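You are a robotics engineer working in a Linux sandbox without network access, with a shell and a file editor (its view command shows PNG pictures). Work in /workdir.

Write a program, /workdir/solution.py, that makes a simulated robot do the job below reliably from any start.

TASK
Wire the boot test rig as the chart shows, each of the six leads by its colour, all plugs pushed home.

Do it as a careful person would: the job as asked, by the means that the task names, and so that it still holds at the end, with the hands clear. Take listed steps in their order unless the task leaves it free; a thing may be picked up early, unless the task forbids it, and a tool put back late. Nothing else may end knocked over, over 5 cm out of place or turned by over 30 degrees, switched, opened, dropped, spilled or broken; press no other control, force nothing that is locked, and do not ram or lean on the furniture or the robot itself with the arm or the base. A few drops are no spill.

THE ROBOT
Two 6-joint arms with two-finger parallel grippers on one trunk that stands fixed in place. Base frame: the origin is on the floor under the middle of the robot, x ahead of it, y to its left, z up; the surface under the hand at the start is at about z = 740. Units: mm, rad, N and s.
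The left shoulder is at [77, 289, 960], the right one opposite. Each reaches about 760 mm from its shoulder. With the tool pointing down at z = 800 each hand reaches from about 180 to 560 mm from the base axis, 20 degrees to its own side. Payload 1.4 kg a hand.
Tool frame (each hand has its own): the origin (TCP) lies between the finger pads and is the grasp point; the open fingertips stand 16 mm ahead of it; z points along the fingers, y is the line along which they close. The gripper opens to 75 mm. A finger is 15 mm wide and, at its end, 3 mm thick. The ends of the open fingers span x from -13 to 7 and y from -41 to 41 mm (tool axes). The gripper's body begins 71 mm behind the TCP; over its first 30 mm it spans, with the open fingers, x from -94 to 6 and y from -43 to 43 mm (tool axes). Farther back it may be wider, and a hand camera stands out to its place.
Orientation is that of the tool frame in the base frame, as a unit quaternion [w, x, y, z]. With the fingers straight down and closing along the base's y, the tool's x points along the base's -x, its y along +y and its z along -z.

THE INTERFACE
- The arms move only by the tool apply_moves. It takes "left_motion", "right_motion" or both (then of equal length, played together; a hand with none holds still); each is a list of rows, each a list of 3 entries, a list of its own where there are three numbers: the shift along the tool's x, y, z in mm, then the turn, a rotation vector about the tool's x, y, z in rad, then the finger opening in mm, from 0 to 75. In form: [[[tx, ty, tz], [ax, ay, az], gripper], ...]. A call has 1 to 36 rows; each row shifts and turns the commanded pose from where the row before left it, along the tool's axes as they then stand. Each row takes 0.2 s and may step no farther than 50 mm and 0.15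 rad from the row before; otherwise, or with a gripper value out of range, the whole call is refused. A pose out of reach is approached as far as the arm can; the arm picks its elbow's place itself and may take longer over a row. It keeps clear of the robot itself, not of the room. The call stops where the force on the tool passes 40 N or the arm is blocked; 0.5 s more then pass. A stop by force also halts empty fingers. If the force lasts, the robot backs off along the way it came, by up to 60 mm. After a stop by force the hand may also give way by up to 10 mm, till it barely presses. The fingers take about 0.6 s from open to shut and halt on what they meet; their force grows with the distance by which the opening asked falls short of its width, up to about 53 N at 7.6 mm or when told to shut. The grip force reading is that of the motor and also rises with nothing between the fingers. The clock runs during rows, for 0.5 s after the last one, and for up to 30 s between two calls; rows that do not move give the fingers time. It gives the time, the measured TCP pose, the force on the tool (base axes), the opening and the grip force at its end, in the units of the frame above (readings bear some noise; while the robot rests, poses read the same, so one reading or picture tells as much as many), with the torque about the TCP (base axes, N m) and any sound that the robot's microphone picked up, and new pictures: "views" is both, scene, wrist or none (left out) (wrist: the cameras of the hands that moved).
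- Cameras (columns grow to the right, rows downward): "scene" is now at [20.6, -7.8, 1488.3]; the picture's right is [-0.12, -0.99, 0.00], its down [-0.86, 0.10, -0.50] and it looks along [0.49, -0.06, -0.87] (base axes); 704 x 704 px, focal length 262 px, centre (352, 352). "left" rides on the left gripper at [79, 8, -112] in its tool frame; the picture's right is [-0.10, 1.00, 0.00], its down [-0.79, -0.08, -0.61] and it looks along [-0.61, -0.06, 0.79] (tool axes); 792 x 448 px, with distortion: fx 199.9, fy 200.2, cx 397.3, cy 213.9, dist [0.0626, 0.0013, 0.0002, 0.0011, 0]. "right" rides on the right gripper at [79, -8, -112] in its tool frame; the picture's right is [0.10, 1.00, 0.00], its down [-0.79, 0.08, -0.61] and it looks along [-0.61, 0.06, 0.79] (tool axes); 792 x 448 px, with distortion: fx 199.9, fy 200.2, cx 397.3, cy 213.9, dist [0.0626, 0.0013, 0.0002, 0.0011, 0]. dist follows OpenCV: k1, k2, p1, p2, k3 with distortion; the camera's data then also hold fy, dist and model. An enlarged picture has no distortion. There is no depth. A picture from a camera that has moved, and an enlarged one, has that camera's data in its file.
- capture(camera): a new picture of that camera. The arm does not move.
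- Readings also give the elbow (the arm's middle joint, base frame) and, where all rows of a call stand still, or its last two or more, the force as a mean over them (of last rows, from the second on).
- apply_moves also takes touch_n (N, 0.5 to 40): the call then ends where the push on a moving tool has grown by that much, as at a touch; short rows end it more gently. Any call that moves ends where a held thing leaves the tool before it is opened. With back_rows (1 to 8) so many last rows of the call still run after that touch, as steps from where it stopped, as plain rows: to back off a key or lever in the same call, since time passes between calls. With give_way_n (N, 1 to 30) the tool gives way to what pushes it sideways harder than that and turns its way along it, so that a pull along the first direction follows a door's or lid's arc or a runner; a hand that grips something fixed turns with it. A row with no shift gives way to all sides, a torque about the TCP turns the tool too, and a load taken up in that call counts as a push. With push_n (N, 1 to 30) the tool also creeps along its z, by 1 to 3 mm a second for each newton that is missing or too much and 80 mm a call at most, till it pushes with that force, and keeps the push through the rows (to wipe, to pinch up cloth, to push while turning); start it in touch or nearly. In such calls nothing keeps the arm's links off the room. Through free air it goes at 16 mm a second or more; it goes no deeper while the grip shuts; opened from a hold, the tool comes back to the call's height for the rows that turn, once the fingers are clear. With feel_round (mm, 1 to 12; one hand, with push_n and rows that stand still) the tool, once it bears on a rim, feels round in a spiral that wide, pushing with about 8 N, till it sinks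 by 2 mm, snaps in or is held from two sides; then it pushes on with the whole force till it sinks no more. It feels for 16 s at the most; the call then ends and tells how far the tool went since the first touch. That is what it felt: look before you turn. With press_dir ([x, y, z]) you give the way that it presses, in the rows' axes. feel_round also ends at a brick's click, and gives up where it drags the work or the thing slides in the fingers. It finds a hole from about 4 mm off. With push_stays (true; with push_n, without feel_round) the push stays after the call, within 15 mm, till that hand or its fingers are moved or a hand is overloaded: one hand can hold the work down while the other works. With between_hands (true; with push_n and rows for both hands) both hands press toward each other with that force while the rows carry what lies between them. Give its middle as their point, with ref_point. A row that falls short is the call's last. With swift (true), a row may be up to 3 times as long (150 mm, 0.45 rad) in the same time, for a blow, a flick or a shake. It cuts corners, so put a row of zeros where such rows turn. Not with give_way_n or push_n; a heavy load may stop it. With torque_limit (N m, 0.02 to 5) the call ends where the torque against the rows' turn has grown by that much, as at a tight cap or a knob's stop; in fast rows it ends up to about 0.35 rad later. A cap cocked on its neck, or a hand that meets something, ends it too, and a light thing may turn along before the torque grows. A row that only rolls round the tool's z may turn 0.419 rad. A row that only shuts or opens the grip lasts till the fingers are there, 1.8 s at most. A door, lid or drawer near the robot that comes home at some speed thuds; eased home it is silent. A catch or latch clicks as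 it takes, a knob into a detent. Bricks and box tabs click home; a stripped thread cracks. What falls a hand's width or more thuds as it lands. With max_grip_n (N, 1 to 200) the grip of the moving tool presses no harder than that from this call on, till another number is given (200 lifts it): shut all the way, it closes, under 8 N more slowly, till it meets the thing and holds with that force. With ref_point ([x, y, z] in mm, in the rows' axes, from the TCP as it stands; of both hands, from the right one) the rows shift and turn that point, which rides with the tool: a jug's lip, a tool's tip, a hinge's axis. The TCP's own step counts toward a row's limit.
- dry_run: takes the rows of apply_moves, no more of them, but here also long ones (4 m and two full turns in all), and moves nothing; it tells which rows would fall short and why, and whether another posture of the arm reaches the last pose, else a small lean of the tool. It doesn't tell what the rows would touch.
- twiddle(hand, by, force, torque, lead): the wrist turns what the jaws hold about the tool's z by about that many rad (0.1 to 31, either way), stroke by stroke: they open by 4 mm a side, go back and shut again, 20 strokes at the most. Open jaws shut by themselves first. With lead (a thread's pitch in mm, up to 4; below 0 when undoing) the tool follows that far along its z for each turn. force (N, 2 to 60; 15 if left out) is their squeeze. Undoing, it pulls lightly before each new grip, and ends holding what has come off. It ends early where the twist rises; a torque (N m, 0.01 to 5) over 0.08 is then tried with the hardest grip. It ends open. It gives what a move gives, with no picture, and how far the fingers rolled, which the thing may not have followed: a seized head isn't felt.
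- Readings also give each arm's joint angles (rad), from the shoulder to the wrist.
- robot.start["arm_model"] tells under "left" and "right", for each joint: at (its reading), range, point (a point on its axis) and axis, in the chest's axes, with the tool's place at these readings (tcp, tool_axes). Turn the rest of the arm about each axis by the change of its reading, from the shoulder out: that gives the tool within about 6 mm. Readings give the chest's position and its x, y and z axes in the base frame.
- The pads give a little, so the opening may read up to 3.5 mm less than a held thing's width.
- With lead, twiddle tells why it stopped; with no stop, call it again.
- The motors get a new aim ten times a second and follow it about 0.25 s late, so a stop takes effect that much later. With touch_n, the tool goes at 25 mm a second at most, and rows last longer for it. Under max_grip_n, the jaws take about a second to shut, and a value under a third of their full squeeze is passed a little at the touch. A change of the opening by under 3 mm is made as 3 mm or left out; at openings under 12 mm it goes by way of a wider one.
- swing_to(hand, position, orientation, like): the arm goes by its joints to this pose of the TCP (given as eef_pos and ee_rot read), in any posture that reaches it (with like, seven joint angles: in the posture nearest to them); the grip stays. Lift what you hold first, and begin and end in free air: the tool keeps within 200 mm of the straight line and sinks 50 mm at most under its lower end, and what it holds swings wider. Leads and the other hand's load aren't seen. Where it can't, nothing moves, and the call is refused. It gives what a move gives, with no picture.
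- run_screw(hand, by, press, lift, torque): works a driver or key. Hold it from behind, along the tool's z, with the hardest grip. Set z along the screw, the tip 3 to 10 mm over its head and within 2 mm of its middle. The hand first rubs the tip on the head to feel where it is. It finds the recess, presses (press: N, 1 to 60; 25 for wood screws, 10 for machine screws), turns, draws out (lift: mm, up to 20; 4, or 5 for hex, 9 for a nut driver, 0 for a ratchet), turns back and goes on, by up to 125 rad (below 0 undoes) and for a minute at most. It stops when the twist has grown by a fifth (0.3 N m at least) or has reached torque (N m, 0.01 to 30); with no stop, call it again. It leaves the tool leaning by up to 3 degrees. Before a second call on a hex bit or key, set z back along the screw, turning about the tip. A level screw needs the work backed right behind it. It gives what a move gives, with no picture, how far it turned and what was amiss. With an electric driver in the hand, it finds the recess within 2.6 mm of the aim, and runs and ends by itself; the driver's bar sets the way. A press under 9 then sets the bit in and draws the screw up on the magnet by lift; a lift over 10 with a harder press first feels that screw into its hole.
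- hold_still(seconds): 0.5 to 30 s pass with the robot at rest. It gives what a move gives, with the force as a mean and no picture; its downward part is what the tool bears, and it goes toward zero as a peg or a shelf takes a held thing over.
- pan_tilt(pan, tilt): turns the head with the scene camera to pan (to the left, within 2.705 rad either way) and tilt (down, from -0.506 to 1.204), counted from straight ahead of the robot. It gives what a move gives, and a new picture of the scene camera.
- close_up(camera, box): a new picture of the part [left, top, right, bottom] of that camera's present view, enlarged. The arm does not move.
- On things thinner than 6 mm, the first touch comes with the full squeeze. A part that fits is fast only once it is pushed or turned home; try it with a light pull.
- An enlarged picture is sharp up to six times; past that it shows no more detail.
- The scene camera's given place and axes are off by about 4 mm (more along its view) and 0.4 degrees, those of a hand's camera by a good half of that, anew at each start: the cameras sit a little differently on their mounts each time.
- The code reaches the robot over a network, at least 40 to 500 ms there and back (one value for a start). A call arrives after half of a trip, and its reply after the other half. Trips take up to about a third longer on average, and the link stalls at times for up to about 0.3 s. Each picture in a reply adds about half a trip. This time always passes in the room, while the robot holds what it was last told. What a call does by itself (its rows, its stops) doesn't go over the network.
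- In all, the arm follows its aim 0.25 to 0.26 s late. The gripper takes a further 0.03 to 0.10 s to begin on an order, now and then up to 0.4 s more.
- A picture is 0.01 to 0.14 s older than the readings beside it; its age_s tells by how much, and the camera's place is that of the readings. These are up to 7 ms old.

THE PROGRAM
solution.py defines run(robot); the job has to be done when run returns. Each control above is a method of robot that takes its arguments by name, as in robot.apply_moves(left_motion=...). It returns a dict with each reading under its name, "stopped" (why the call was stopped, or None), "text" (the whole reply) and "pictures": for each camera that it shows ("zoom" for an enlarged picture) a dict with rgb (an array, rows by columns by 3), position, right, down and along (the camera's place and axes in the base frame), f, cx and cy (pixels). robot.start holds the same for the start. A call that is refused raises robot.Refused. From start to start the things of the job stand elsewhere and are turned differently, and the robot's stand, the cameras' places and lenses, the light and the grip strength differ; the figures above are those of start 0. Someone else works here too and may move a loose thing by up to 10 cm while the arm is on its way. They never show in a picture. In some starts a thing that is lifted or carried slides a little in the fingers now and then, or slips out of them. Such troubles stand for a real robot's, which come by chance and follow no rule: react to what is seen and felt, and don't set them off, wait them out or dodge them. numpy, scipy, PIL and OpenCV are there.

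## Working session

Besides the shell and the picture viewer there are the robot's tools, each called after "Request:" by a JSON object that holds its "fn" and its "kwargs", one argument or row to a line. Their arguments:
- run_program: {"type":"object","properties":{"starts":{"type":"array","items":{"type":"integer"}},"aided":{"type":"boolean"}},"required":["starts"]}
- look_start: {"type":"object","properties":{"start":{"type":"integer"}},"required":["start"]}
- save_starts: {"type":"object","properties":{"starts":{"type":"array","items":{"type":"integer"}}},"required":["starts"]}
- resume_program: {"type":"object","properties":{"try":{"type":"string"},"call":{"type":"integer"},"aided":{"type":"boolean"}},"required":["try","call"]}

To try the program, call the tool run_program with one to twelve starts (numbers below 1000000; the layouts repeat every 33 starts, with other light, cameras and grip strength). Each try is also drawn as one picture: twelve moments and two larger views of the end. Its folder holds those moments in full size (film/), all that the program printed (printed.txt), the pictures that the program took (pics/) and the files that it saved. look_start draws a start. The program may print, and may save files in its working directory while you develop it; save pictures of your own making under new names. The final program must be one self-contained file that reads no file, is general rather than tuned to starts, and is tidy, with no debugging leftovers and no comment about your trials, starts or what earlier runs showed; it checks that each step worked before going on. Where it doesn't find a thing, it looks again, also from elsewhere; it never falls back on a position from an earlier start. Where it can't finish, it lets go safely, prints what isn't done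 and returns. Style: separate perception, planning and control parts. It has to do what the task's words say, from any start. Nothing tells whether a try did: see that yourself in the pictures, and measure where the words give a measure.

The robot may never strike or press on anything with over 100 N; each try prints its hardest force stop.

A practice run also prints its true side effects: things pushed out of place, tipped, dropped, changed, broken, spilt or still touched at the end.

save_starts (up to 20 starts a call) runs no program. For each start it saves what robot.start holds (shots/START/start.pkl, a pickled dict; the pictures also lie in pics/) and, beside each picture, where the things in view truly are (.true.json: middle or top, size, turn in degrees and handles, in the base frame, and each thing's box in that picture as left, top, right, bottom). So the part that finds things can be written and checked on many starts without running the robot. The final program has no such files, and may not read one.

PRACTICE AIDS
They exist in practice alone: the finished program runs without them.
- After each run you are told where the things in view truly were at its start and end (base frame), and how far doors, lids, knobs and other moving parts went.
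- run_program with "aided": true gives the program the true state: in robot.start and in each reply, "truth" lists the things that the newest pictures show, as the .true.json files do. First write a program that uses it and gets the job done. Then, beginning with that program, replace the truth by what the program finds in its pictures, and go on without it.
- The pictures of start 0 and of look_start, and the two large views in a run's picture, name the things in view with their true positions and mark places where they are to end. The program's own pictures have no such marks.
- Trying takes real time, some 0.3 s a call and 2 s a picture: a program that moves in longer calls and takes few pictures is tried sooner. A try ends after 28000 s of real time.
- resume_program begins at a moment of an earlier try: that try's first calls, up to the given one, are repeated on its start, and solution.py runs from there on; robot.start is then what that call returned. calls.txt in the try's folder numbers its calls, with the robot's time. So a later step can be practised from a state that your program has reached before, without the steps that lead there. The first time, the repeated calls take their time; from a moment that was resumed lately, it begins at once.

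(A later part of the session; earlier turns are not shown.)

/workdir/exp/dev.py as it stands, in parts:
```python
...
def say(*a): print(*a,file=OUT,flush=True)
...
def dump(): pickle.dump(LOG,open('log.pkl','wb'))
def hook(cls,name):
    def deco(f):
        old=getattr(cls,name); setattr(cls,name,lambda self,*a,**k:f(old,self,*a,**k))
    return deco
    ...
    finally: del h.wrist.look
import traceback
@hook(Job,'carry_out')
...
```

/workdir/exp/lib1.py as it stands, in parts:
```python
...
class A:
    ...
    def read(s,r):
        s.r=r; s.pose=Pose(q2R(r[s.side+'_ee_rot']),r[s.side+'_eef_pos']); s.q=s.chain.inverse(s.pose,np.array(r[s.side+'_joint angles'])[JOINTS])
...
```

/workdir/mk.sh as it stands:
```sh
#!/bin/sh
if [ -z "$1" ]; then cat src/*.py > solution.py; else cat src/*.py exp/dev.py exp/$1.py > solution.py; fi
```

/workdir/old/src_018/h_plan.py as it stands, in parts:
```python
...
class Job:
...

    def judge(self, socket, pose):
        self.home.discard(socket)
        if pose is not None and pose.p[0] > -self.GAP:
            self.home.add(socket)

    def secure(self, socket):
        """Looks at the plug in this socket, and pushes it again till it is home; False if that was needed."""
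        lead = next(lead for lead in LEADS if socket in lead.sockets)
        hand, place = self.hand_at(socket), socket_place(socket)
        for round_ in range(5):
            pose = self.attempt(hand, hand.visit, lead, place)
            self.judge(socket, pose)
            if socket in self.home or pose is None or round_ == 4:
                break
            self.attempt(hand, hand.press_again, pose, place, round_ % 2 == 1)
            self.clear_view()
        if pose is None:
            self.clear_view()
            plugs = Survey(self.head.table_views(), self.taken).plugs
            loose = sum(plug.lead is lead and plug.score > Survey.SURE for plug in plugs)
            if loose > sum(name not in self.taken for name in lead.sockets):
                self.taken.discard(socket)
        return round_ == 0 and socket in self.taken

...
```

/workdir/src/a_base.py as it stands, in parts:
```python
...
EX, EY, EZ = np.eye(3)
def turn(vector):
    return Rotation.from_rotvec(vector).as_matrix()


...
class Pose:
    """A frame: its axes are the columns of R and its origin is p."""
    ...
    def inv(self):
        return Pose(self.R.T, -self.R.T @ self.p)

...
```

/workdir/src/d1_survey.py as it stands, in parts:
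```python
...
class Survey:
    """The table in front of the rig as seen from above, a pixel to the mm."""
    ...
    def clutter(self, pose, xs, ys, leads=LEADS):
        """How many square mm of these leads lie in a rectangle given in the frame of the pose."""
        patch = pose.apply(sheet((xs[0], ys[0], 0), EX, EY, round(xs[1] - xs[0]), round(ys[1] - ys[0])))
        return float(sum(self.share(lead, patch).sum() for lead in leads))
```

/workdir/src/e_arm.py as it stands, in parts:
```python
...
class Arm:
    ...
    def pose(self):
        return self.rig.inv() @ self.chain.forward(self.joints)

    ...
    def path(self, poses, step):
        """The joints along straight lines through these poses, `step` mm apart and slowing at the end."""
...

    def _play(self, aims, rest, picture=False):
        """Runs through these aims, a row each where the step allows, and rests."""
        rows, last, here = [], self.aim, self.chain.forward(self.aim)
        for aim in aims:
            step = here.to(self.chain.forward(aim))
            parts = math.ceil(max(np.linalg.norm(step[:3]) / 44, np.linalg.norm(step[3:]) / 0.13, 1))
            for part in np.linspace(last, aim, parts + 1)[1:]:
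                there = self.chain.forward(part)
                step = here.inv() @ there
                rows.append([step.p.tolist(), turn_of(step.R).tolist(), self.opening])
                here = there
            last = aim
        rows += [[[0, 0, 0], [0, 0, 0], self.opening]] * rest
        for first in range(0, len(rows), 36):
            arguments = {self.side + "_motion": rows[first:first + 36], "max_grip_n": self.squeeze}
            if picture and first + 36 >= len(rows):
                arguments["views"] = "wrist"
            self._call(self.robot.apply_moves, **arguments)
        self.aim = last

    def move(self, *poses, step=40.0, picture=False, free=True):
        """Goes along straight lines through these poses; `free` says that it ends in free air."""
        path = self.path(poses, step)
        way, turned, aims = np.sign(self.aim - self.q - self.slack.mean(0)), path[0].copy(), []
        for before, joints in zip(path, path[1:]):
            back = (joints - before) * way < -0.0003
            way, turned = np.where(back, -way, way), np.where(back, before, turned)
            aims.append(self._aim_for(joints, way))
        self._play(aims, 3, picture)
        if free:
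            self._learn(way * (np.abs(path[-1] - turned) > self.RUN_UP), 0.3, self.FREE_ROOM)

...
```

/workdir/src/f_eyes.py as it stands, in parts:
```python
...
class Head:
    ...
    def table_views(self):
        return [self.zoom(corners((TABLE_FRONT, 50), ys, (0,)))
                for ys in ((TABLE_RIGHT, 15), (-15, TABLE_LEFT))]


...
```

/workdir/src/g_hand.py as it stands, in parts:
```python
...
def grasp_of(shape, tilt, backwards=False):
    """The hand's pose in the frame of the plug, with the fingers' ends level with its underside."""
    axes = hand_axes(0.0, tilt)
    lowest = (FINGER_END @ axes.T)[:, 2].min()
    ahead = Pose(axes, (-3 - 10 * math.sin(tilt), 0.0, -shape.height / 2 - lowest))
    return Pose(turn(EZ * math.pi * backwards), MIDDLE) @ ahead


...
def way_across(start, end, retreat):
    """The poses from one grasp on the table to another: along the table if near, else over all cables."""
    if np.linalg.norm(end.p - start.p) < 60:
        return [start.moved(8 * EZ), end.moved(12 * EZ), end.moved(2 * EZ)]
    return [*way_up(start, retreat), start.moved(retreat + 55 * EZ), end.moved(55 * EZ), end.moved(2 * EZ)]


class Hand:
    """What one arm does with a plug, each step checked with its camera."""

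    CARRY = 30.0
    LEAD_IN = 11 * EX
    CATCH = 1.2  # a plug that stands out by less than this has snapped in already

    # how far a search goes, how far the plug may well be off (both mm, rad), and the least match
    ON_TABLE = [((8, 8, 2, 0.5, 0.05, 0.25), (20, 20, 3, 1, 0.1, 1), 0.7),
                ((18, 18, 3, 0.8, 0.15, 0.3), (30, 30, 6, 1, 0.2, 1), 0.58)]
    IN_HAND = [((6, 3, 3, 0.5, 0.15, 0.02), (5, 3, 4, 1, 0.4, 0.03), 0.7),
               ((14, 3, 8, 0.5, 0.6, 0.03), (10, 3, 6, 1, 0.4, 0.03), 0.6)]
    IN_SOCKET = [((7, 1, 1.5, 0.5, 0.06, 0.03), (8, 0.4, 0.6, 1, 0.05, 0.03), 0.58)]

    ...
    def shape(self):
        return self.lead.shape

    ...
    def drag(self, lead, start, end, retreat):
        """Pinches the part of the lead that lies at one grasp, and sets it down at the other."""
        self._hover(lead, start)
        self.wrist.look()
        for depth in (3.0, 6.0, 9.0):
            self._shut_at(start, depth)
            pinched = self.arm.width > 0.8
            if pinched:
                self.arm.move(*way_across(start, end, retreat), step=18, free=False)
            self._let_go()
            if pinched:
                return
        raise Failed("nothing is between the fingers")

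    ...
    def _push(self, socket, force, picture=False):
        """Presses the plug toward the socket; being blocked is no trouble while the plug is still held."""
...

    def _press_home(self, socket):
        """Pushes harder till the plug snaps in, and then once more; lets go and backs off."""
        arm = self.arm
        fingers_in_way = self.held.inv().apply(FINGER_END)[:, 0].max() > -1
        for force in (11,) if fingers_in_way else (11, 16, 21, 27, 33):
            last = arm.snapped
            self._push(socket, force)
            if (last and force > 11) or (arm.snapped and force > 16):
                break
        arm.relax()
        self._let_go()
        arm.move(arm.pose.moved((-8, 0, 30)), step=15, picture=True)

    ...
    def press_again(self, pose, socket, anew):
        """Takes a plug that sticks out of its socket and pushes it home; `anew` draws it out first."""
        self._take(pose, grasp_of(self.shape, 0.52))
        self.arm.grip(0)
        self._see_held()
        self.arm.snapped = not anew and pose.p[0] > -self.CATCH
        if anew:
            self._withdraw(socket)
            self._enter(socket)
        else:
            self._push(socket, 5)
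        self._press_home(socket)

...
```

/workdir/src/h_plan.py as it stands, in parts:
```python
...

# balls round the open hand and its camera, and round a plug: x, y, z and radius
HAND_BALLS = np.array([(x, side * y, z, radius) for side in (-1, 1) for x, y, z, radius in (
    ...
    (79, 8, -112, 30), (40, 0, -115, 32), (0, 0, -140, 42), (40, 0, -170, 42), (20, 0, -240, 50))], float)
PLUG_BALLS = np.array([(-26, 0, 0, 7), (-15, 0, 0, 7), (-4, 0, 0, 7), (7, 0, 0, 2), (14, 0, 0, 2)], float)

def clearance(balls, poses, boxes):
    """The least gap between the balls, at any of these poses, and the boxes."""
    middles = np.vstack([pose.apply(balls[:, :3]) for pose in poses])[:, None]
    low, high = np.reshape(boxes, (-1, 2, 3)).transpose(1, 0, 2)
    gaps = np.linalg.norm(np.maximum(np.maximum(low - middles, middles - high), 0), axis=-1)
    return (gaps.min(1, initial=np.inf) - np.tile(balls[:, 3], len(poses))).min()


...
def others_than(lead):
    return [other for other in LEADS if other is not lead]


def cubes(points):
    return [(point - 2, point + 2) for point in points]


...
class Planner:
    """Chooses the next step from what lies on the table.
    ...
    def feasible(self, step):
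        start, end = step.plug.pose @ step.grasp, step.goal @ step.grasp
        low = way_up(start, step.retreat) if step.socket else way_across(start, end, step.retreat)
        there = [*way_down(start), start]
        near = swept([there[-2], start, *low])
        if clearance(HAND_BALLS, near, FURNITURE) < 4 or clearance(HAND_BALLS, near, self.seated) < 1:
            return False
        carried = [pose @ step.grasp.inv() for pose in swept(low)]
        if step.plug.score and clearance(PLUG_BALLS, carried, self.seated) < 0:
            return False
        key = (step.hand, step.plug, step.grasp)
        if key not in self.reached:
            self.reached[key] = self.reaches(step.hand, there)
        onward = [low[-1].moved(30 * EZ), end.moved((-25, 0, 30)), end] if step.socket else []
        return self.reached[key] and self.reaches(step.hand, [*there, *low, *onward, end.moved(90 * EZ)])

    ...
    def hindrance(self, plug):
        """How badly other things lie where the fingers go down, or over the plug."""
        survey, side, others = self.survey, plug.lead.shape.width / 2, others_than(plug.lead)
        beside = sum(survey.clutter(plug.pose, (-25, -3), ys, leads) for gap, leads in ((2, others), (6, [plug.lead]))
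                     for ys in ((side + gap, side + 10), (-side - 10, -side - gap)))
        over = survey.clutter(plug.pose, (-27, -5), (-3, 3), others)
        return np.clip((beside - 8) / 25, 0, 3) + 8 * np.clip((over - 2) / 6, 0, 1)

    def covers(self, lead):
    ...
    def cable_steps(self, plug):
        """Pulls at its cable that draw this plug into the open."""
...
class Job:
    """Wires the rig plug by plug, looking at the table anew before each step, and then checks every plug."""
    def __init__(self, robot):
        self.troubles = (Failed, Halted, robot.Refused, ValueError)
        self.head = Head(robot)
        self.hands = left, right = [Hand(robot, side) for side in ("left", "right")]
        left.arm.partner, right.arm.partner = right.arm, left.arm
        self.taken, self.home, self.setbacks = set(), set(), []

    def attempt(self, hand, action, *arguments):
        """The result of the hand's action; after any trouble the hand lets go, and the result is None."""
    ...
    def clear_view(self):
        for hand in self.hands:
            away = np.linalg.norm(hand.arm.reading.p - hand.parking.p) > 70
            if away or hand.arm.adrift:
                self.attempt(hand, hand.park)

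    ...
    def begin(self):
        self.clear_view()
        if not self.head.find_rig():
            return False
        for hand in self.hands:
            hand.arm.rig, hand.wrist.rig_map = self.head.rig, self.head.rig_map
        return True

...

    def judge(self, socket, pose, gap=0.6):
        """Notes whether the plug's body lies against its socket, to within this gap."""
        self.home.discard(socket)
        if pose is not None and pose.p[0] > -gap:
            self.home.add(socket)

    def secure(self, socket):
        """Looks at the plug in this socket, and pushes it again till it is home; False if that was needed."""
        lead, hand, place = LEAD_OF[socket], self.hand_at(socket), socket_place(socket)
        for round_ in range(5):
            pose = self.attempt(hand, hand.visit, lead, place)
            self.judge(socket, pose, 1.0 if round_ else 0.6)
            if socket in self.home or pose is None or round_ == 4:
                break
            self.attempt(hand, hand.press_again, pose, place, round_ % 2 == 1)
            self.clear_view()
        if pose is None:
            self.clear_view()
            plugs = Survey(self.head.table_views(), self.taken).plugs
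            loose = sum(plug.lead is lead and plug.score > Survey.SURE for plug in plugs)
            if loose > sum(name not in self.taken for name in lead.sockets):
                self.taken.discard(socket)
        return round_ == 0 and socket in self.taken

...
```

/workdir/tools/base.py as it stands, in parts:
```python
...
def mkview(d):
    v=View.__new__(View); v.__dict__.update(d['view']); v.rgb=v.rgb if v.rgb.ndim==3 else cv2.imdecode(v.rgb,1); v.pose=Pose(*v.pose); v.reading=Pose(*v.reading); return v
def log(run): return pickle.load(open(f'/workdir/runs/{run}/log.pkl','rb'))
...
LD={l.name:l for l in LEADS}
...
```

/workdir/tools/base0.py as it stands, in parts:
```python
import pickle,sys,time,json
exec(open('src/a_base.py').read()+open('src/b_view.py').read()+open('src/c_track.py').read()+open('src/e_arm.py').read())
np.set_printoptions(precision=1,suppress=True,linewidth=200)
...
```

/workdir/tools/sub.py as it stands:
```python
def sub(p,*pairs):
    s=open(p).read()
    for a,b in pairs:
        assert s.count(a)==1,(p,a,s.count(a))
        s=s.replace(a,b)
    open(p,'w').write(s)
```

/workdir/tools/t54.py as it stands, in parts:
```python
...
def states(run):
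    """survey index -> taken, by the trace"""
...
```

View /workdir/view/m.png

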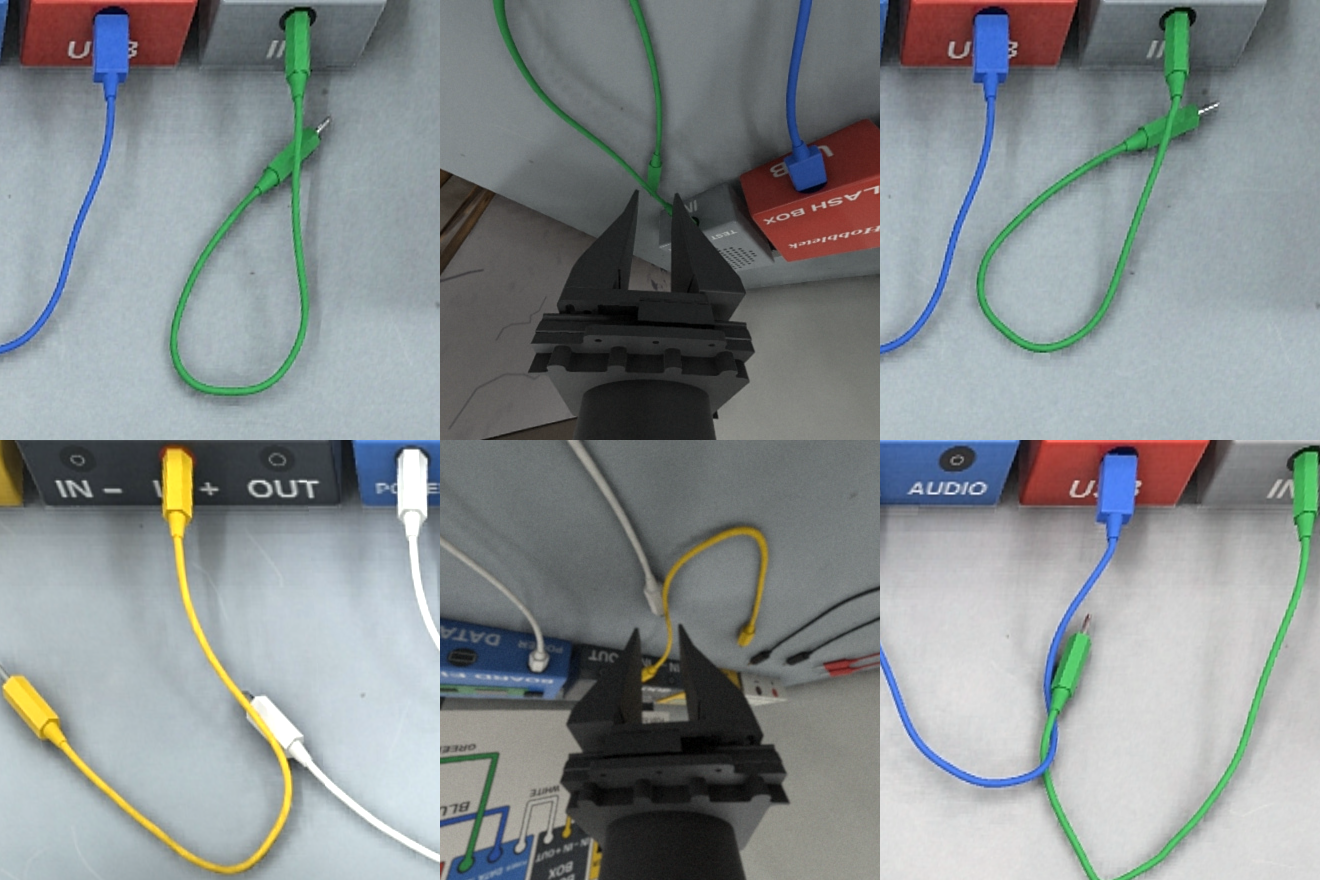

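```bash
cd /workdir && cat > tools/t66.py <<'EOF'
exec(open('tools/t54.py').read().split("if __name__")[0])
from multiprocessing import Pool
GAP=np.array([(-3,0,-8,9),(-3,0,-24,9)],float)
def work(run):
    L=log(run); out=[]; T=open(f'runs/{run}/trace.txt').read().splitlines(); st=states(run)
    for i,l in enumerate(T):
        m=re.match(r'survey#(\d+)',l)
        if not(m and i+1<len(T) and ' at [' in T[i+1]): continue
        n=int(m[1]); g=re.match(r'== (\w+) at \[(.*?)\] yaw (\S+) sc (\S+) \w+ cost \S+ tilt (\d+) back (\w+) -> (.*)',T[i+1])
        lead=LD[g[1]]; pose=Pose(turn(EZ*math.radians(float(g[3]))),[*map(float,g[2].split()),lead.shape.height/2])
        j=i+2
        while j<len(T) and not T[j].startswith(('survey','==')): j+=1
        fail=[x[10:50] for x in T[i:j] if 'FAILED' in x]
        S=Survey([mkview(d) for d in L[n:n+2]],st[n]); side=lead.shape.width/2; o=others_than(lead)
        edge=max(S.clutter(pose,(-27,-5),ys,o) for ys in((3,side+2),(-side-2,-3)))
        cords=cubes(p for c in S.cords for p in c)
        gap=clearance(GAP,[pose@grasp_of(lead.shape,math.radians(int(g[5])),g[6]=='True')],cords)
        out.append((run,n,g[1],g[4],g[7][:10],round(edge),round(float(gap),1),fail))
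    return out
if __name__=='__main__':
    runs=[os.path.basename(r) for r in sorted(glob.glob('runs/02[124]_start*'))]
    with Pool(2) as p: R=sum(p.map(work,runs),[])
    print(len(R))
    for r in R:
        if r[5]>8 or r[6]<4: print(*r)
EOF
time OMP_NUM_THREADS=1 OPENBLAS_NUM_THREADS=1 timeout 570 python3 tools/t66.py
```

```text
433
021_start34 113 yellow 1.04 ammeter CO 0 2.0 []
021_start41 158 green 1.05 speaker IN 16 105.5 []
021_start58 81 yellow 0.95 ammeter CO 16 3.3 []
022_start37 31 white 0.84 boot OUT 58 25.8 ['ailed("the plug doesn\'t show between the']
022_start37 213 red 0.96 ammeter A 30 5.5 []
022_start44 187 green 1.05 fixture AU 12 96.8 []
022_start53 50 yellow 1.04 ammeter CO 0 -0.8 []
024_start39 153 red 1.03 ammeter A 11 112.6 []
024_start53 46 yellow 1.05 ammeter CO 0 -1.7 []
024_start53 199 green 1.01 (array([ - 46 -1.6 []
024_start53 203 green 1.02 fixture AU 14 0.0 ["ailed('the lead is caught') "]
024_start53 214 green 1.00 (array([ - 32 1.9 []
024_start57 167 red 1.03 supply + 19 82.9 []
024_start60 197 green 0.98 (array([ - 0 -1.7 ["alted('stopped in row 20 (right hand): t"]
024_start70 31 white 0.91 boot OUT 61 25.7 ['ailed("the plug doesn\'t show between the']
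024_start86 48 yellow 1.03 ammeter CO 1 -2.5 []
real	5m45.337s
user	10m39.429s
sys	0m2.842s
```

```bash
cd /workdir && cat > /tmp/e4.py <<'EOF'
import sys; sys.path.insert(0,'tools')
from sub import sub
sub('src/h_plan.py',
('''# balls round the open hand and its camera, and round a plug: x, y, z and radius''','''# balls round the open hand and its camera, between its fingers, and round a plug: x, y, z and radius'''),
('''PLUG_BALLS = np.array''','''GAP_BALLS = np.array([(-3, 0, -8, 9), (-3, 0, -24, 9)], float)
PLUG_BALLS = np.array'''),
('''        carried = [pose @ step.grasp.inv()''','''        if clearance(GAP_BALLS, [start], self.cords) < 1:
            return False
        carried = [pose @ step.grasp.inv()'''),
('''        over = survey.clutter(plug.pose, (-27, -5), (-3, 3), others)
        return np.clip((beside - 8) / 25, 0, 3) + 8 * np.clip((over - 2) / 6, 0, 1)
''','''        right, middle, left = (survey.clutter(plug.pose, (-27, -5), ys, others)
                               for ys in ((-side - 2, -3), (-3, 3), (3, side + 2)))
        over = max((middle - 2) / 6, (max(left, right) - 25) / 25)
        return np.clip((beside - 8) / 25, 0, 3) + 8 * np.clip(over, 0, 1)
'''),
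('''        self.taken, self.home, self.setbacks = set(), set(), []
''','''        self.taken, self.home, self.pressed, self.setbacks = set(), set(), set(), []
'''),
('''    def judge(self, socket, pose, gap=0.6):
        """Notes whether the plug's body lies against its socket, to within this gap."""
        self.home.discard(socket)
        if pose is not None and pose.p[0] > -gap:
''','''    def judge(self, socket, pose):
        """Notes whether the plug's body lies against its socket; one that was pressed twice gets more allowance."""
        self.home.discard(socket)
        if pose is not None and pose.p[0] > (-0.9 if socket in self.pressed else -0.6):
'''),
('''            self.judge(socket, pose, 1.0 if round_ else 0.6)
''','''            self.judge(socket, pose)
'''),
('''            self.attempt(hand, hand.press_again, pose, place, round_ % 2 == 1)
''','''            self.attempt(hand, hand.press_again, pose, place, round_ % 2 == 1)
            self.pressed.add(socket)
'''))
sub('src/g_hand.py',
('''    def _press_home(self, socket):
        """Pushes harder till the plug snaps in, and then once more; lets go and backs off."""
''','''    def _press_home(self, socket, least=16):
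        """Pushes harder till the plug snaps in, and then once more with at least this force; lets go and backs off."""
'''),
('''            if (last and force > 11) or (arm.snapped and force > 16):''','''            if (last and force >= least) or (arm.snapped and force >= 27):'''),
('''            self._push(socket, 5)
        self._press_home(socket)''','''            self._push(socket, 5)
        self._press_home(socket, 27)'''),
('''                self.arm.move(*way_across(start, end, retreat), step=18, free=False)''',
 '''                self.arm.move(*way_across(start, end, retreat), step=18, free=False, limit=self.TUG)'''),
('''    CATCH = 1.2 ''','''    TUG = 14.0  # the hardest pull at a lead, in N
    CATCH = 1.2 '''))
sub('src/e_arm.py',
('''    def _play(self, aims, rest, picture=False):''','''    def _play(self, aims, rest, picture=False, limit=None):'''),
('''                arguments["views"] = "wrist"
''','''                arguments["views"] = "wrist"
            if limit:
                arguments["touch_n"] = limit
'''),
('''    def move(self, *poses, step=40.0, picture=False, free=True):
        """Goes along straight lines through these poses; `free` says that it ends in free air."""
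''','''    def move(self, *poses, step=40.0, picture=False, free=True, limit=None):
        """Goes along straight lines through these poses.

        `free` says that it ends in free air; with `limit` it stops at a resistance of that many N.
        """
'''),
('''        self._play(aims, 3, picture)
        if free:''','''        self._play(aims, 3, picture, limit)
        if free:'''))
s=open('exp/dev.py').read()
s=s.replace("import traceback","""@hook(Arm,'move')
def _(old,a,*P,**K):
    try: old(a,*P,**K)
    finally:
        if K.get('free') is False: say('      mv',a.pose.p-P[-1].p,a.reply[a.side+'_wrist_force'],'lead',(a.aim-a.q)*1000)
import traceback""")
open('exp/dev.py','w').write(s)
EOF
python3 /tmp/e4.py; cat > exp/p39.py <<'EOF'
def run(robot):
    job=Job(robot); job.begin(); h=job.hands[0]
    for name,y in (('red',296),('red',238),('black',130)):
        job.clear_view(); S=Survey(job.head.table_views(),set())
        p=min((p for p in S.plugs if p.lead.name==name),key=lambda p:abs(p.pose.p[1]-y))
        say('== pick',name,p.pose.p)
        job.attempt(h,h.pick,p,grasp_of(p.lead.shape,.52),np.zeros(3)); job.attempt(h,h.give_up)
    job.clear_view(); S=Survey(job.head.table_views(),set())
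    P=Planner(job.hands,S,set(),[])
    for name in ('yellow','green'):
        p=[p for p in S.plugs if p.lead.name==name][0]
        st=next(filter(P.feasible,sorted(P.cable_steps(p),key=lambda s:s.cost)))
        job.attempt(st.hand,job.carry_out,st); say(st.hand.arm.reply['text']); job.clear_view()
    dump()
EOF
./mk.sh p39
```

```text
(no output)
```

Request:
{"fn": "run_program", "kwargs": {
  "starts": [39]
}}

```text
start 39: the program ran to its end; ended at 179 s after 81 calls; force stops 0; side effects: none; picture: runs/025_start39/film.png
truly, at the start (base frame, mm): red lead middle [280.0, 244.0, 742.0]; red plug middle [376.0, 263.0, 746.0], turned -96.0 degrees; red plug middle [370.0, 204.0, 746.0], turned -96.0 degrees; black lead middle [315.0, 97.0, 743.0]; black plug middle [397.0, 151.0, 746.0], turned -74.0 degrees; black plug middle [414.0, 93.0, 746.0], turned -75.0 degrees; yellow lead middle [398.0, 91.0, 742.0]; yellow plug middle [495.0, 100.0, 746.0], turned -102.0 degrees; yellow plug middle [482.0, 42.0, 746.0], turned -102.0 degrees; white lead middle [318.0, -104.0, 742.0]; white plug middle [402.0, -59.0, 746.0], turned -80.0 degrees; white plug middle [413.0, -118.0, 746.0], turned -80.0 degrees; blue lead middle [354.0, -202.0, 742.0]; blue plug middle [446.0, -177.0, 744.0], turned -93.0 degrees; blue plug middle [443.0, -237.0, 744.0], turned -93.0 degrees; green lead middle [376.0, -313.0, 742.0]
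truly, at the end (base frame, mm): red lead middle [273.0, 244.0, 742.0]; red plug middle [370.0, 263.0, 746.0], turned -96.0 degrees; red plug middle [361.0, 209.0, 746.0], turned -96.0 degrees; black lead middle [315.0, 95.0, 743.0]; black plug middle [397.0, 151.0, 746.0], turned -74.0 degrees; black plug middle [413.0, 92.0, 747.0], turned -72.0 degrees; yellow lead middle [378.0, 95.0, 743.0]; yellow plug middle [455.0, 112.0, 747.0], turned -107.0 degrees; yellow plug middle [481.0, 43.0, 747.0], turned -111.0 degrees; white lead middle [318.0, -104.0, 742.0]; white plug middle [402.0, -59.0, 746.0], turned -80.0 degrees; white plug middle [413.0, -118.0, 746.0], turned -80.0 degrees; blue lead middle [354.0, -202.0, 742.0]; blue plug middle [446.0, -177.0, 744.0], turned -93.0 degrees; blue plug middle [443.0, -237.0, 744.0], turned -93.0 degrees; green lead middle [367.0, -286.0, 742.0]
```

```bash
cd /workdir && grep -v ^survey runs/025_start39/trace.txt | cut -c1-175 | grep -vE "^(left|right|chest|head|time|Pic|pic)"
```

```text
== pick red [-153.39  296.3     6.06]
    look#3 t=15.3 ok=True p=[-141.05  300.46  131.44] corr=[-8.25  0.33  7.16] [ 0.99 -4.22 -1.48] w=29.4
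    look#4 t=19.1 ok=True p=[-177.33  299.41   43.47] corr=[-0.25  0.7  -1.46] [0.1  0.49 0.16] w=29.4
    fit#5 banana m=0.97 p=[-156.48  297.69    6.66] d=[-3.26  0.95  0.59] [-0.02  0.27  1.67]
      mv [-1.6   0.47 -1.54] [0.7, 0.3, 1.7] lead [  6.82  12.43  10.54 -16.53   9.89   9.58]
      mv [-1.42  0.35  6.01] [-5.7, 1.4, 17.3] lead [  4.98  47.42   7.08 -39.9    6.23   6.55]
      mv [-3.35 -0.72 -2.19] [-0.4, 0.3, 1.7] lead [ -7.38  13.18   5.09 -13.56  -8.21 -13.12]
      mv [-3.29 -0.13  6.02] [-6.6, -1.3, 17.4] lead [ -6.68  50.33   7.84 -51.77  11.13 -11.59]
      mv [-3.17  1.88 -1.06] [0.3, -0.3, 1.3] lead [ -3.83  19.19   1.89 -13.07   5.97  -9.62]
      mv [-3.44  1.51  5.82] [-9.3, 3.6, 18.0] lead [  7.17  49.68 -14.35 -54.66 -14.82  10.33]
    shut [-1.14  0.42  4.33] 12.9 [-8.4, 2.0, 17.0]
    look#6 t=37.0 ok=True p=[-177.63  298.22   47.8 ] corr=[ 0.82 -0.57 -0.22] [-0.01 -0.2  -0.07] w=12.9
    fit#7 banana m=0.92 p=[-152.85  296.44   35.84] d=[1.58 0.98 1.99] [0.07 0.3  0.58]
      mv [-7.6   0.07  0.52] [-4.8, 0.6, 13.2] lead [  4.71  32.     6.43 -50.69  -9.93   6.87]
== pick red [-159.8   237.82    6.06]
    look#10 t=52.9 ok=True p=[-183.46  234.58   45.76] corr=[-0.8  -5.6  -0.99] [-0.09 -0.1  -0.02] w=27.8
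    fit#11 banana m=0.96 p=[-162.08  237.51    5.57] d=[-2.24 -0.48 -0.49] [-0.16 -0.   -2.38]
      mv [-1.29  0.43 -0.2 ] [-0.1, -0.6, 2.2] lead [ -4.78  17.38   5.6  -12.74 -10.43 -10.71]
      mv [-1.54  1.07  6.19] [-5.4, 0.4, 14.6] lead [ -2.68  44.89  11.36 -49.99  14.01  -4.87]
      mv [-2.26 -0.1  -0.05] [0.6, -0.2, 2.3] lead [  3.55  19.62   3.54 -14.03   7.98   5.01]
      mv [-1.55 -0.63  6.25] [-7.2, 0.5, 13.7] lead [ -8.07  44.22 -12.9  -48.34 -10.47  -9.98]
      mv [-1.99  1.38 -1.28] [-0.3, -0.9, 1.2] lead [ -5.56  13.52   7.18 -16.09   7.12  -6.29]
      mv [-2.02  1.19  6.23] [-6.2, 2.1, 14.8] lead [ -3.64  47.12   5.24 -41.96  -9.5   13.65]
    shut [-0.97 -0.11  4.56] 12.9 [-5.7, 1.2, 14.2]
    look#12 t=70.9 ok=True p=[-185.21  241.42   47.58] corr=[0.3  0.8  2.84] [ 0.14  0.65 -0.04] w=12.9
    fit#13 banana m=0.93 p=[-162.02  239.75   35.26] d=[0.49 0.09 2.39] [-0.31 -0.01  0.44]
      mv [-7.56  3.69  2.11] [-5.8, 1.2, 11.9] lead [ -1.6   38.74   0.39 -49.99  -7.49  -4.1 ]
== pick black [-115.88  132.22    6.06]
    look#16 t=86.9 ok=True p=[-134.47  122.79  122.38] corr=[-1.97 -3.3  -9.37] [-0.38 -0.51  0.08] w=27.8
    look#17 t=90.5 ok=True p=[-135.64  123.18   46.19] corr=[ 1.17 -1.32 -2.98] [0.16 0.07 0.01] w=27.8
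    fit#18 banana m=0.99 p=[-117.38  131.58    4.9 ] d=[-1.61 -0.19 -1.16] [-0.1   1.26 -1.07]
      mv [ 0.24 -0.14  1.29] [-0.4, -0.2, 1.1] lead [  6.4   20.24  11.89 -16.94  -9.07  -5.59]
      mv [-1.07  0.73  5.13] [-1.8, 1.8, 5.3] lead [  2.82  33.12   7.74 -27.64   3.79   9.11]
      mv [-2.28  1.27 -2.85] [0.5, -0.2, 1.4] lead [ -5.66  13.45   3.15  -8.67 -11.42   7.95]
      mv [-1.41 -0.1   4.91] [-3.8, 1.5, 4.0] lead [ -5.56  33.19 -19.34 -27.08  -6.77  -2.17]
      mv [-1.17  2.25 -1.73] [0.3, -1.3, 1.4] lead [-2.13 18.06 -0.63 -4.64 11.71  6.17]
      mv [-0.84  1.48  5.17] [-4.7, 3.4, 4.5] lead [  3.84  34.57 -23.5  -22.74   3.55  -2.37]
    shut [ 2.8  -1.43  3.57] 12.9 [-2.2, 1.7, 3.0]
    look#19 t=108.4 ok=True p=[-134.98  123.8    45.63] corr=[-0.23 -0.36  1.08] [ 0.06  0.25 -0.03] w=12.9
    fit#20 banana m=0.87 p=[-115.67  129.57   33.82] d=[ 0.52 -0.09  1.54] [0.43 1.09 0.05]
      mv [-2.16  0.15 -0.2 ] [-1.3, 0.5, 2.8] lead [ 2.47 21.76 -0.23 -7.59  8.1   4.92]
== yellow at [-71.93 140.3 ] yaw -12 sc 0.00 left cost 7.76 tilt 17 back False -> (array([-125.72,  151.74,    6.06]), -12)
    look#23 t=124.9 ok=True p=[-90.79 151.08 133.46] corr=[0.06 5.37 2.52] [ 0.13 -0.41 -0.01] w=27.8
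    look#24 t=128.3 ok=True p=[-94.7  145.78  43.77] corr=[-1.2   0.83 -5.78] [-0.18 -0.05  0.06] w=27.8
      mv [-1.9   0.82  0.34] [0.3, 0.2, 1.8] lead [  6.25  26.29   2.4  -11.15  11.09  11.02]
      mv [-3.74  1.96  5.34] [-2.2, 0.0, 5.8] lead [  6.21  41.69  -2.95 -23.73   9.86  11.05]
      mv [-4.63  1.63 -3.72] [0.8, -0.4, 1.3] lead [-4.46 22.24 -8.78 -1.67 -7.49  7.08]
      mv [-3.51  1.11  5.11] [-5.3, 1.7, 3.9] lead [ -3.86  37.23 -23.31 -30.38  -4.82  -4.11]
    shut [-1.23 -0.5   2.2 ] 2.5 [-3.1, 1.4, 4.0]
      mv [-1.45  1.49  0.15] [1.1, 1.0, 1.0] lead [ 5.85 26.95  0.16 -7.29  6.35 10.9 ]
== green at [-125.02 -339.73] yaw -32 sc 0.00 right cost 7.76 tilt 17 back False -> (array([-171.66, -310.58,    5.02]), -32)
    look#25 t=156.3 ok=True p=[-141.68 -318.8   122.19] corr=[-8.7   2.51 -3.99] [-0.08  0.51  0.88] w=26.5
    look#26 t=159.7 ok=True p=[-140.7  -330.19   44.8 ] corr=[ 1.39 -1.22 -2.3 ] [ 0.02 -0.2   0.05] w=26.5
      mv [ 0.03  0.73 -0.5 ] [-0.1, 0.0, 1.5] lead [  4.9   15.69  16.54 -20.61   9.7    6.35]
      mv [-0.95  0.41  0.49] [-0.4, 1.1, 2.4] lead [ -6.    19.88  15.18 -24.93   9.6  -10.57]
    shut [ 1.23  0.21 -2.81] 2.5 [-1.2, 0.4, 2.8]
      mv [-1.75 -1.29 -1.3 ] [-1.1, -1.6, 2.0] lead [  7.78  17.04   7.8  -11.98   4.57  11.93]
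```

```bash
cd /workdir && cat mk.sh && wc -l src/*.py exp/*.py && cat src/g_hand.py
```

```text
#!/bin/sh
if [ -z "$1" ]; then cat src/*.py > solution.py; else cat src/*.py exp/dev.py exp/$1.py > solution.py; fi
   186 src/a_base.py
   168 src/b_view.py
   108 src/c_track.py
   174 src/d1_survey.py
   107 src/d2_fit.py
   238 src/e_arm.py
    86 src/f_eyes.py
   287 src/g_hand.py
   377 src/h_plan.py
    82 exp/dev.py
    28 exp/e1.py
     7 exp/e10.py
    30 exp/e11.py
    17 exp/e12.py
    12 exp/e2.py
    16 exp/e3.py
    58 exp/e4.py
    20 exp/e5.py
    21 exp/e6.py
    12 exp/e7.py
    22 exp/e8.py
    12 exp/e9.py
     0 exp/full.py
    71 exp/lib0.py
    65 exp/lib1.py
    16 exp/lib2.py
    14 exp/p39.py
    14 exp/r39.py
  2248 total


class Failed(Exception):
    """A step did not work out."""


def level(pose):
    """The plug at the same place and heading, neither pitched nor rolled."""
    return Pose(turn(EZ * pose.yaw), pose.apply(MIDDLE)) @ Pose(None, -MIDDLE)


FINGER_END = np.array([(4.0, 0.0, 16.0), (-10.0, 0.0, 16.0)])


def grasp_of(shape, tilt, backwards=False):
    """The hand's pose in the frame of the plug, with the fingers' ends level with its underside."""
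    axes = hand_axes(0.0, tilt)
    lowest = (FINGER_END @ axes.T)[:, 2].min()
    ahead = Pose(axes, (-3 - 10 * math.sin(tilt), 0.0, -shape.height / 2 - lowest))
    return Pose(turn(EZ * math.pi * backwards), MIDDLE) @ ahead


def way_down(goal):
    """The poses that lead to just over a grasp; the first has a good view of the rig."""
    heading = np.clip(wrap(goal.yaw + math.pi), -0.4, 0.4)
    lookout = Pose(hand_axes(heading, 0.45), np.clip(goal.p, (-130, -320, 130), (-50, 320, 130)))
    return [lookout, goal.moved((130 - goal.p[2]) * EZ), goal.moved(32 * EZ)]


def way_up(start, retreat):
    """The poses that lift a grasp off the table, after drawing it back by this much."""
    return [start.moved(retreat + 5 * EZ), start.moved(retreat + 25 * EZ)]


def way_across(start, end, retreat):
    """The poses from one grasp on the table to another: along the table if near, else over all cables."""
    if np.linalg.norm(end.p - start.p) < 60:
        return [start.moved(8 * EZ), end.moved(12 * EZ), end.moved(2 * EZ)]
    return [*way_up(start, retreat), start.moved(retreat + 55 * EZ), end.moved(55 * EZ), end.moved(2 * EZ)]


class Hand:
    """What one arm does with a plug, each step checked with its camera."""

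    CARRY = 30.0
    LEAD_IN = 11 * EX
    TUG = 14.0  # the hardest pull at a lead, in N
    CATCH = 1.2  # a plug that stands out by less than this has snapped in already

    # how far a search goes, how far the plug may well be off (both mm, rad), and the least match
    ON_TABLE = [((8, 8, 2, 0.5, 0.05, 0.25), (20, 20, 3, 1, 0.1, 1), 0.7),
                ((18, 18, 3, 0.8, 0.15, 0.3), (30, 30, 6, 1, 0.2, 1), 0.58)]
    IN_HAND = [((6, 3, 3, 0.5, 0.15, 0.02), (5, 3, 4, 1, 0.4, 0.03), 0.7),
               ((14, 3, 8, 0.5, 0.6, 0.03), (10, 3, 6, 1, 0.4, 0.03), 0.6)]
    IN_SOCKET = [((7, 1, 1.5, 0.5, 0.06, 0.03), (8, 0.4, 0.6, 1, 0.05, 0.03), 0.58)]

    def __init__(self, robot, side):
        self.arm = Arm(robot, side)
        self.wrist = Wrist(self.arm)
        self.parking = Pose(hand_axes(0.0, 0.8), (360.0, 330.0 if side == "left" else -330.0, 1130.0))
        self.lead = self.held = None
        self.centre = 0.0

    @property
    def shape(self):
        return self.lead.shape

    def park(self):
        """Goes up and out of the head camera's view."""
        arm = self.arm
        for height in (140, 70, 0):
            here = arm.pose
            try:
                arm.move(here.moved(max(height - here.p[2], 0) * EZ), arm.rig.inv() @ self.parking)
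                break
            except Halted:
                if height == 0:
                    raise
        if arm.adrift:
            arm.swing(arm.aim)

    def _find(self, view, expected, searches, jaws=None):
        """The pose of the lead's plug near the expected one, or None."""
        room = searches[-1][0][1] + 11
        zoom = self.wrist.zoom(view, expected.apply(corners((-35 - room, 5 + room), (-room, room), (-10, 10))))
        fit, best = EdgeFit(zoom, self.shape, jaws), (0.0, None)
        for reach, spread, least in searches:
            pose, match = fit.find(expected, reach, spread)
            if match > best[0] and (jaws or fit.lead_at(pose, view.rgb[:150]) is self.lead):
                best = (match, pose)
            if best[0] > least:
                return best[1]
        return None

    def _see_held(self):
        """Finds the plug between the fingers."""
        arm = self.arm
        view, _ = self.wrist.look()
        pose = self._find(view, arm.pose @ self.held, self.IN_HAND, (arm.pose, arm.width))
        if pose is None or arm.width < 4:
            raise Failed("the plug doesn't show between the fingers")
        self.held = arm.pose.inv() @ pose

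    def _look_out(self, pose):
        """Finds the arm's true place from this pose, or else from one nearer to the rig."""
        for there in (pose, pose.moved((20, -0.15 * pose.p[1], -25))):
            self.arm.move(there, picture=True)
            view, located = self.wrist.look()
            if located:
                return view
        raise Failed("the hand's camera doesn't find the rig")

    def overlook(self, y):
        """An enlarged view of the table from above this place along the rig."""
        view = self._look_out(Pose(hand_axes(0.0, 0.3), (-20, y, 170)))
        return self.wrist.zoom(view, corners((TABLE_FRONT, -45), (y - 170, y + 170), (0,)))

    def _hover(self, lead, goal):
        """Brings the open hand over the pose of a grasp."""
        arm, self.lead = self.arm, lead
        arm.opening = self.shape.width + 15
        lookout, high, hover = way_down(goal)
        if not self.wrist.knows(arm.solve(hover)):
            self._look_out(lookout)
        arm.move(high, hover, picture=True)

    def _shut_at(self, goal, depth=1.5):
        """Comes down to a grasp, aiming this much deeper so as to reach the table, and shuts the fingers."""
        arm = self.arm
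        goal = goal @ Pose(None, self.centre * EY)
        for _ in range(3):
            arm.move(goal.moved(14 * EZ), goal.moved(7 * EZ), step=15, free=False)
            arm.move(goal.moved(-depth * EZ), step=5, free=False)
            off = np.linalg.norm((goal.inv() @ arm.pose).p / (4, 3.5, 2 + depth))
            if off > 2.8:
                raise Failed("something is in the fingers' way")
            if off < 1:
                break
        arm.grip(0, arm.GENTLE)

    def _take(self, pose, grasp):
        arm = self.arm
        self._shut_at(level(pose) @ grasp)
        self.held = arm.pose.inv() @ level(pose)
        self.held.p[1] = -self.centre
        if not 0.75 * self.shape.width - 1 < arm.width < self.shape.width + 0.5:
            raise Failed("the fingers don't hold the plug alone")

    def pick(self, plug, grasp, retreat):
        self._hover(plug.lead, plug.pose @ grasp)
        view, _ = self.wrist.look()
        pose = self._find(view, plug.pose, self.ON_TABLE)
        if pose is None:
            raise Failed("the plug isn't where it was")
        self._take(pose, grasp)
        self.arm.move(*way_up(self.arm.pose, retreat), step=15, picture=True)
        self._see_held()
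        self.centre = -self.held.apply(MIDDLE)[1]

    def drag(self, lead, start, end, retreat):
        """Pinches the part of the lead that lies at one grasp, and sets it down at the other."""
        self._hover(lead, start)
        self.wrist.look()
        for depth in (3.0, 6.0, 9.0):
            self._shut_at(start, depth)
            pinched = self.arm.width > 0.8
            if pinched:
                self.arm.move(*way_across(start, end, retreat), step=18, free=False, limit=self.TUG)
            self._let_go()
            if pinched:
                return
        raise Failed("nothing is between the fingers")

    def _let_go(self):
        self.held = None
        self.arm.release(self.shape.width + 14)

    def _at(self, socket, depth):
        """The hand's pose that has the pin's tip this deep in the socket."""
        across = self.held.R[1]
        roll = 0.0 if self.shape is USB else math.atan2(across[2], across[1])
        return Pose(turn(-EX * roll), socket + (depth - self.shape.pin) * EX) @ self.held.inv()

    def _tip(self):
        return (self.arm.pose @ self.held).apply(EX * self.shape.pin)

    def _push(self, socket, force, picture=False):
        """Presses the plug toward the socket; being blocked is no trouble while the plug is still held."""
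        goal = self._at(socket, min(self._tip()[0] + 4, self.shape.pin))
        try:
            self.arm.push(goal, self.LEAD_IN, self.held.apply(EX * self.shape.pin), force, picture)
        except Halted:
            if self.arm.width < 4:
                raise

    def _enter(self, socket):
        """Starts the pin in the socket."""
        arm = self.arm
        for attempt in range(10):
            arm.ease_in(self._at(socket, -1.5), self.LEAD_IN, max(0.9 / (1 + attempt), 0.3))
            _, located = self.wrist.look()
            off = self._tip() - socket
            if located and np.linalg.norm(off) > 20:
                raise Failed("the lead is caught")
            if not located or np.linalg.norm(off[1:]) > 1.3 + 0.1 * attempt or off[0] < -5:
                continue
            self._push(socket, 2)
            for force in (7, 12):
                self._push(socket, force, picture=True)
                self._see_held()
                if self._tip()[0] > 2.2:
                    return
                if self._tip()[0] < 1.2:
                    break
            self._withdraw(socket)
        raise Failed("the pin doesn't find the socket")

    def _withdraw(self, socket):
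        self.arm.relax()
        self.arm.move(self._at(socket, -15.0), step=8, free=False)

    def _press_home(self, socket, least=16):
        """Pushes harder till the plug snaps in, and then once more with at least this force; lets go and backs off."""
        arm = self.arm
        fingers_in_way = self.held.inv().apply(FINGER_END)[:, 0].max() > -1
        for force in (11,) if fingers_in_way else (11, 16, 21, 27, 33):
            last = arm.snapped
            self._push(socket, force)
            if (last and force >= least) or (arm.snapped and force >= 27):
                break
        arm.relax()
        self._let_go()
        arm.move(arm.pose.moved((-8, 0, 30)), step=15, picture=True)

    def plug_in(self, socket):
        """Carries the held plug to the socket, pushes it in and lets go."""
        arm = self.arm
        front, here = self._at(socket, -20.0), arm.pose
        above = front.moved(self.CARRY * EZ)
        arm.squeeze = arm.FIRM
        arm.move(here.moved((above.p[2] - here.p[2]) * EZ), above, front, step=25, picture=True)
        self._see_held()
        arm.snapped = False
        self._enter(socket)
        self._press_home(socket)

    def see_seated(self, socket):
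        """The plug in this socket as the camera shows it from here, or None."""
        view, located = self.wrist.look()
        pose = self._find(view, Pose(None, socket - 3 * EX), self.IN_SOCKET) if located else None
        return pose and Pose(pose.R, view.on_plane(view.project(pose.p), 2, SOCKET_Z))

    def visit(self, lead, socket):
        """Goes to look at the plug in a socket, from several sides if need be."""
        for tilt, heading in ((0.52, 0.0), (0.2, 0.3), (0.3, -0.3)):
            self._hover(lead, Pose(turn(EZ * heading), socket) @ grasp_of(lead.shape, tilt))
            pose = self.see_seated(socket)
            if pose is not None:
                return pose
        return None

    def press_again(self, pose, socket, anew):
        """Takes a plug that sticks out of its socket and pushes it home; `anew` draws it out first."""
        self._take(pose, grasp_of(self.shape, 0.52))
        self.arm.grip(0)
        self._see_held()
        self.arm.snapped = not anew and pose.p[0] > -self.CATCH
        if anew:
            self._withdraw(socket)
            self._enter(socket)
        else:
            self._push(socket, 5)
        self._press_home(socket, 27)

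    def give_up(self):
        """Sets down what the fingers hold, clear of the rig, and opens them."""
        arm = self.arm
        try:
            if self.held is not None and arm.width > 0.8:
                arm.relax()
                plug = arm.pose @ self.held
                back = max(plug.p[0] + 80, 0) if plug.p[2] > 20 else 0
                down = plug.apply(MIDDLE)[2] - self.shape.height / 2 - 2
                arm.move(arm.pose.moved(-back * EX), arm.pose.moved(-back * EX - down * EZ), step=12, free=False)
        finally:
            if self.lead is not None:
                self._let_go()
```

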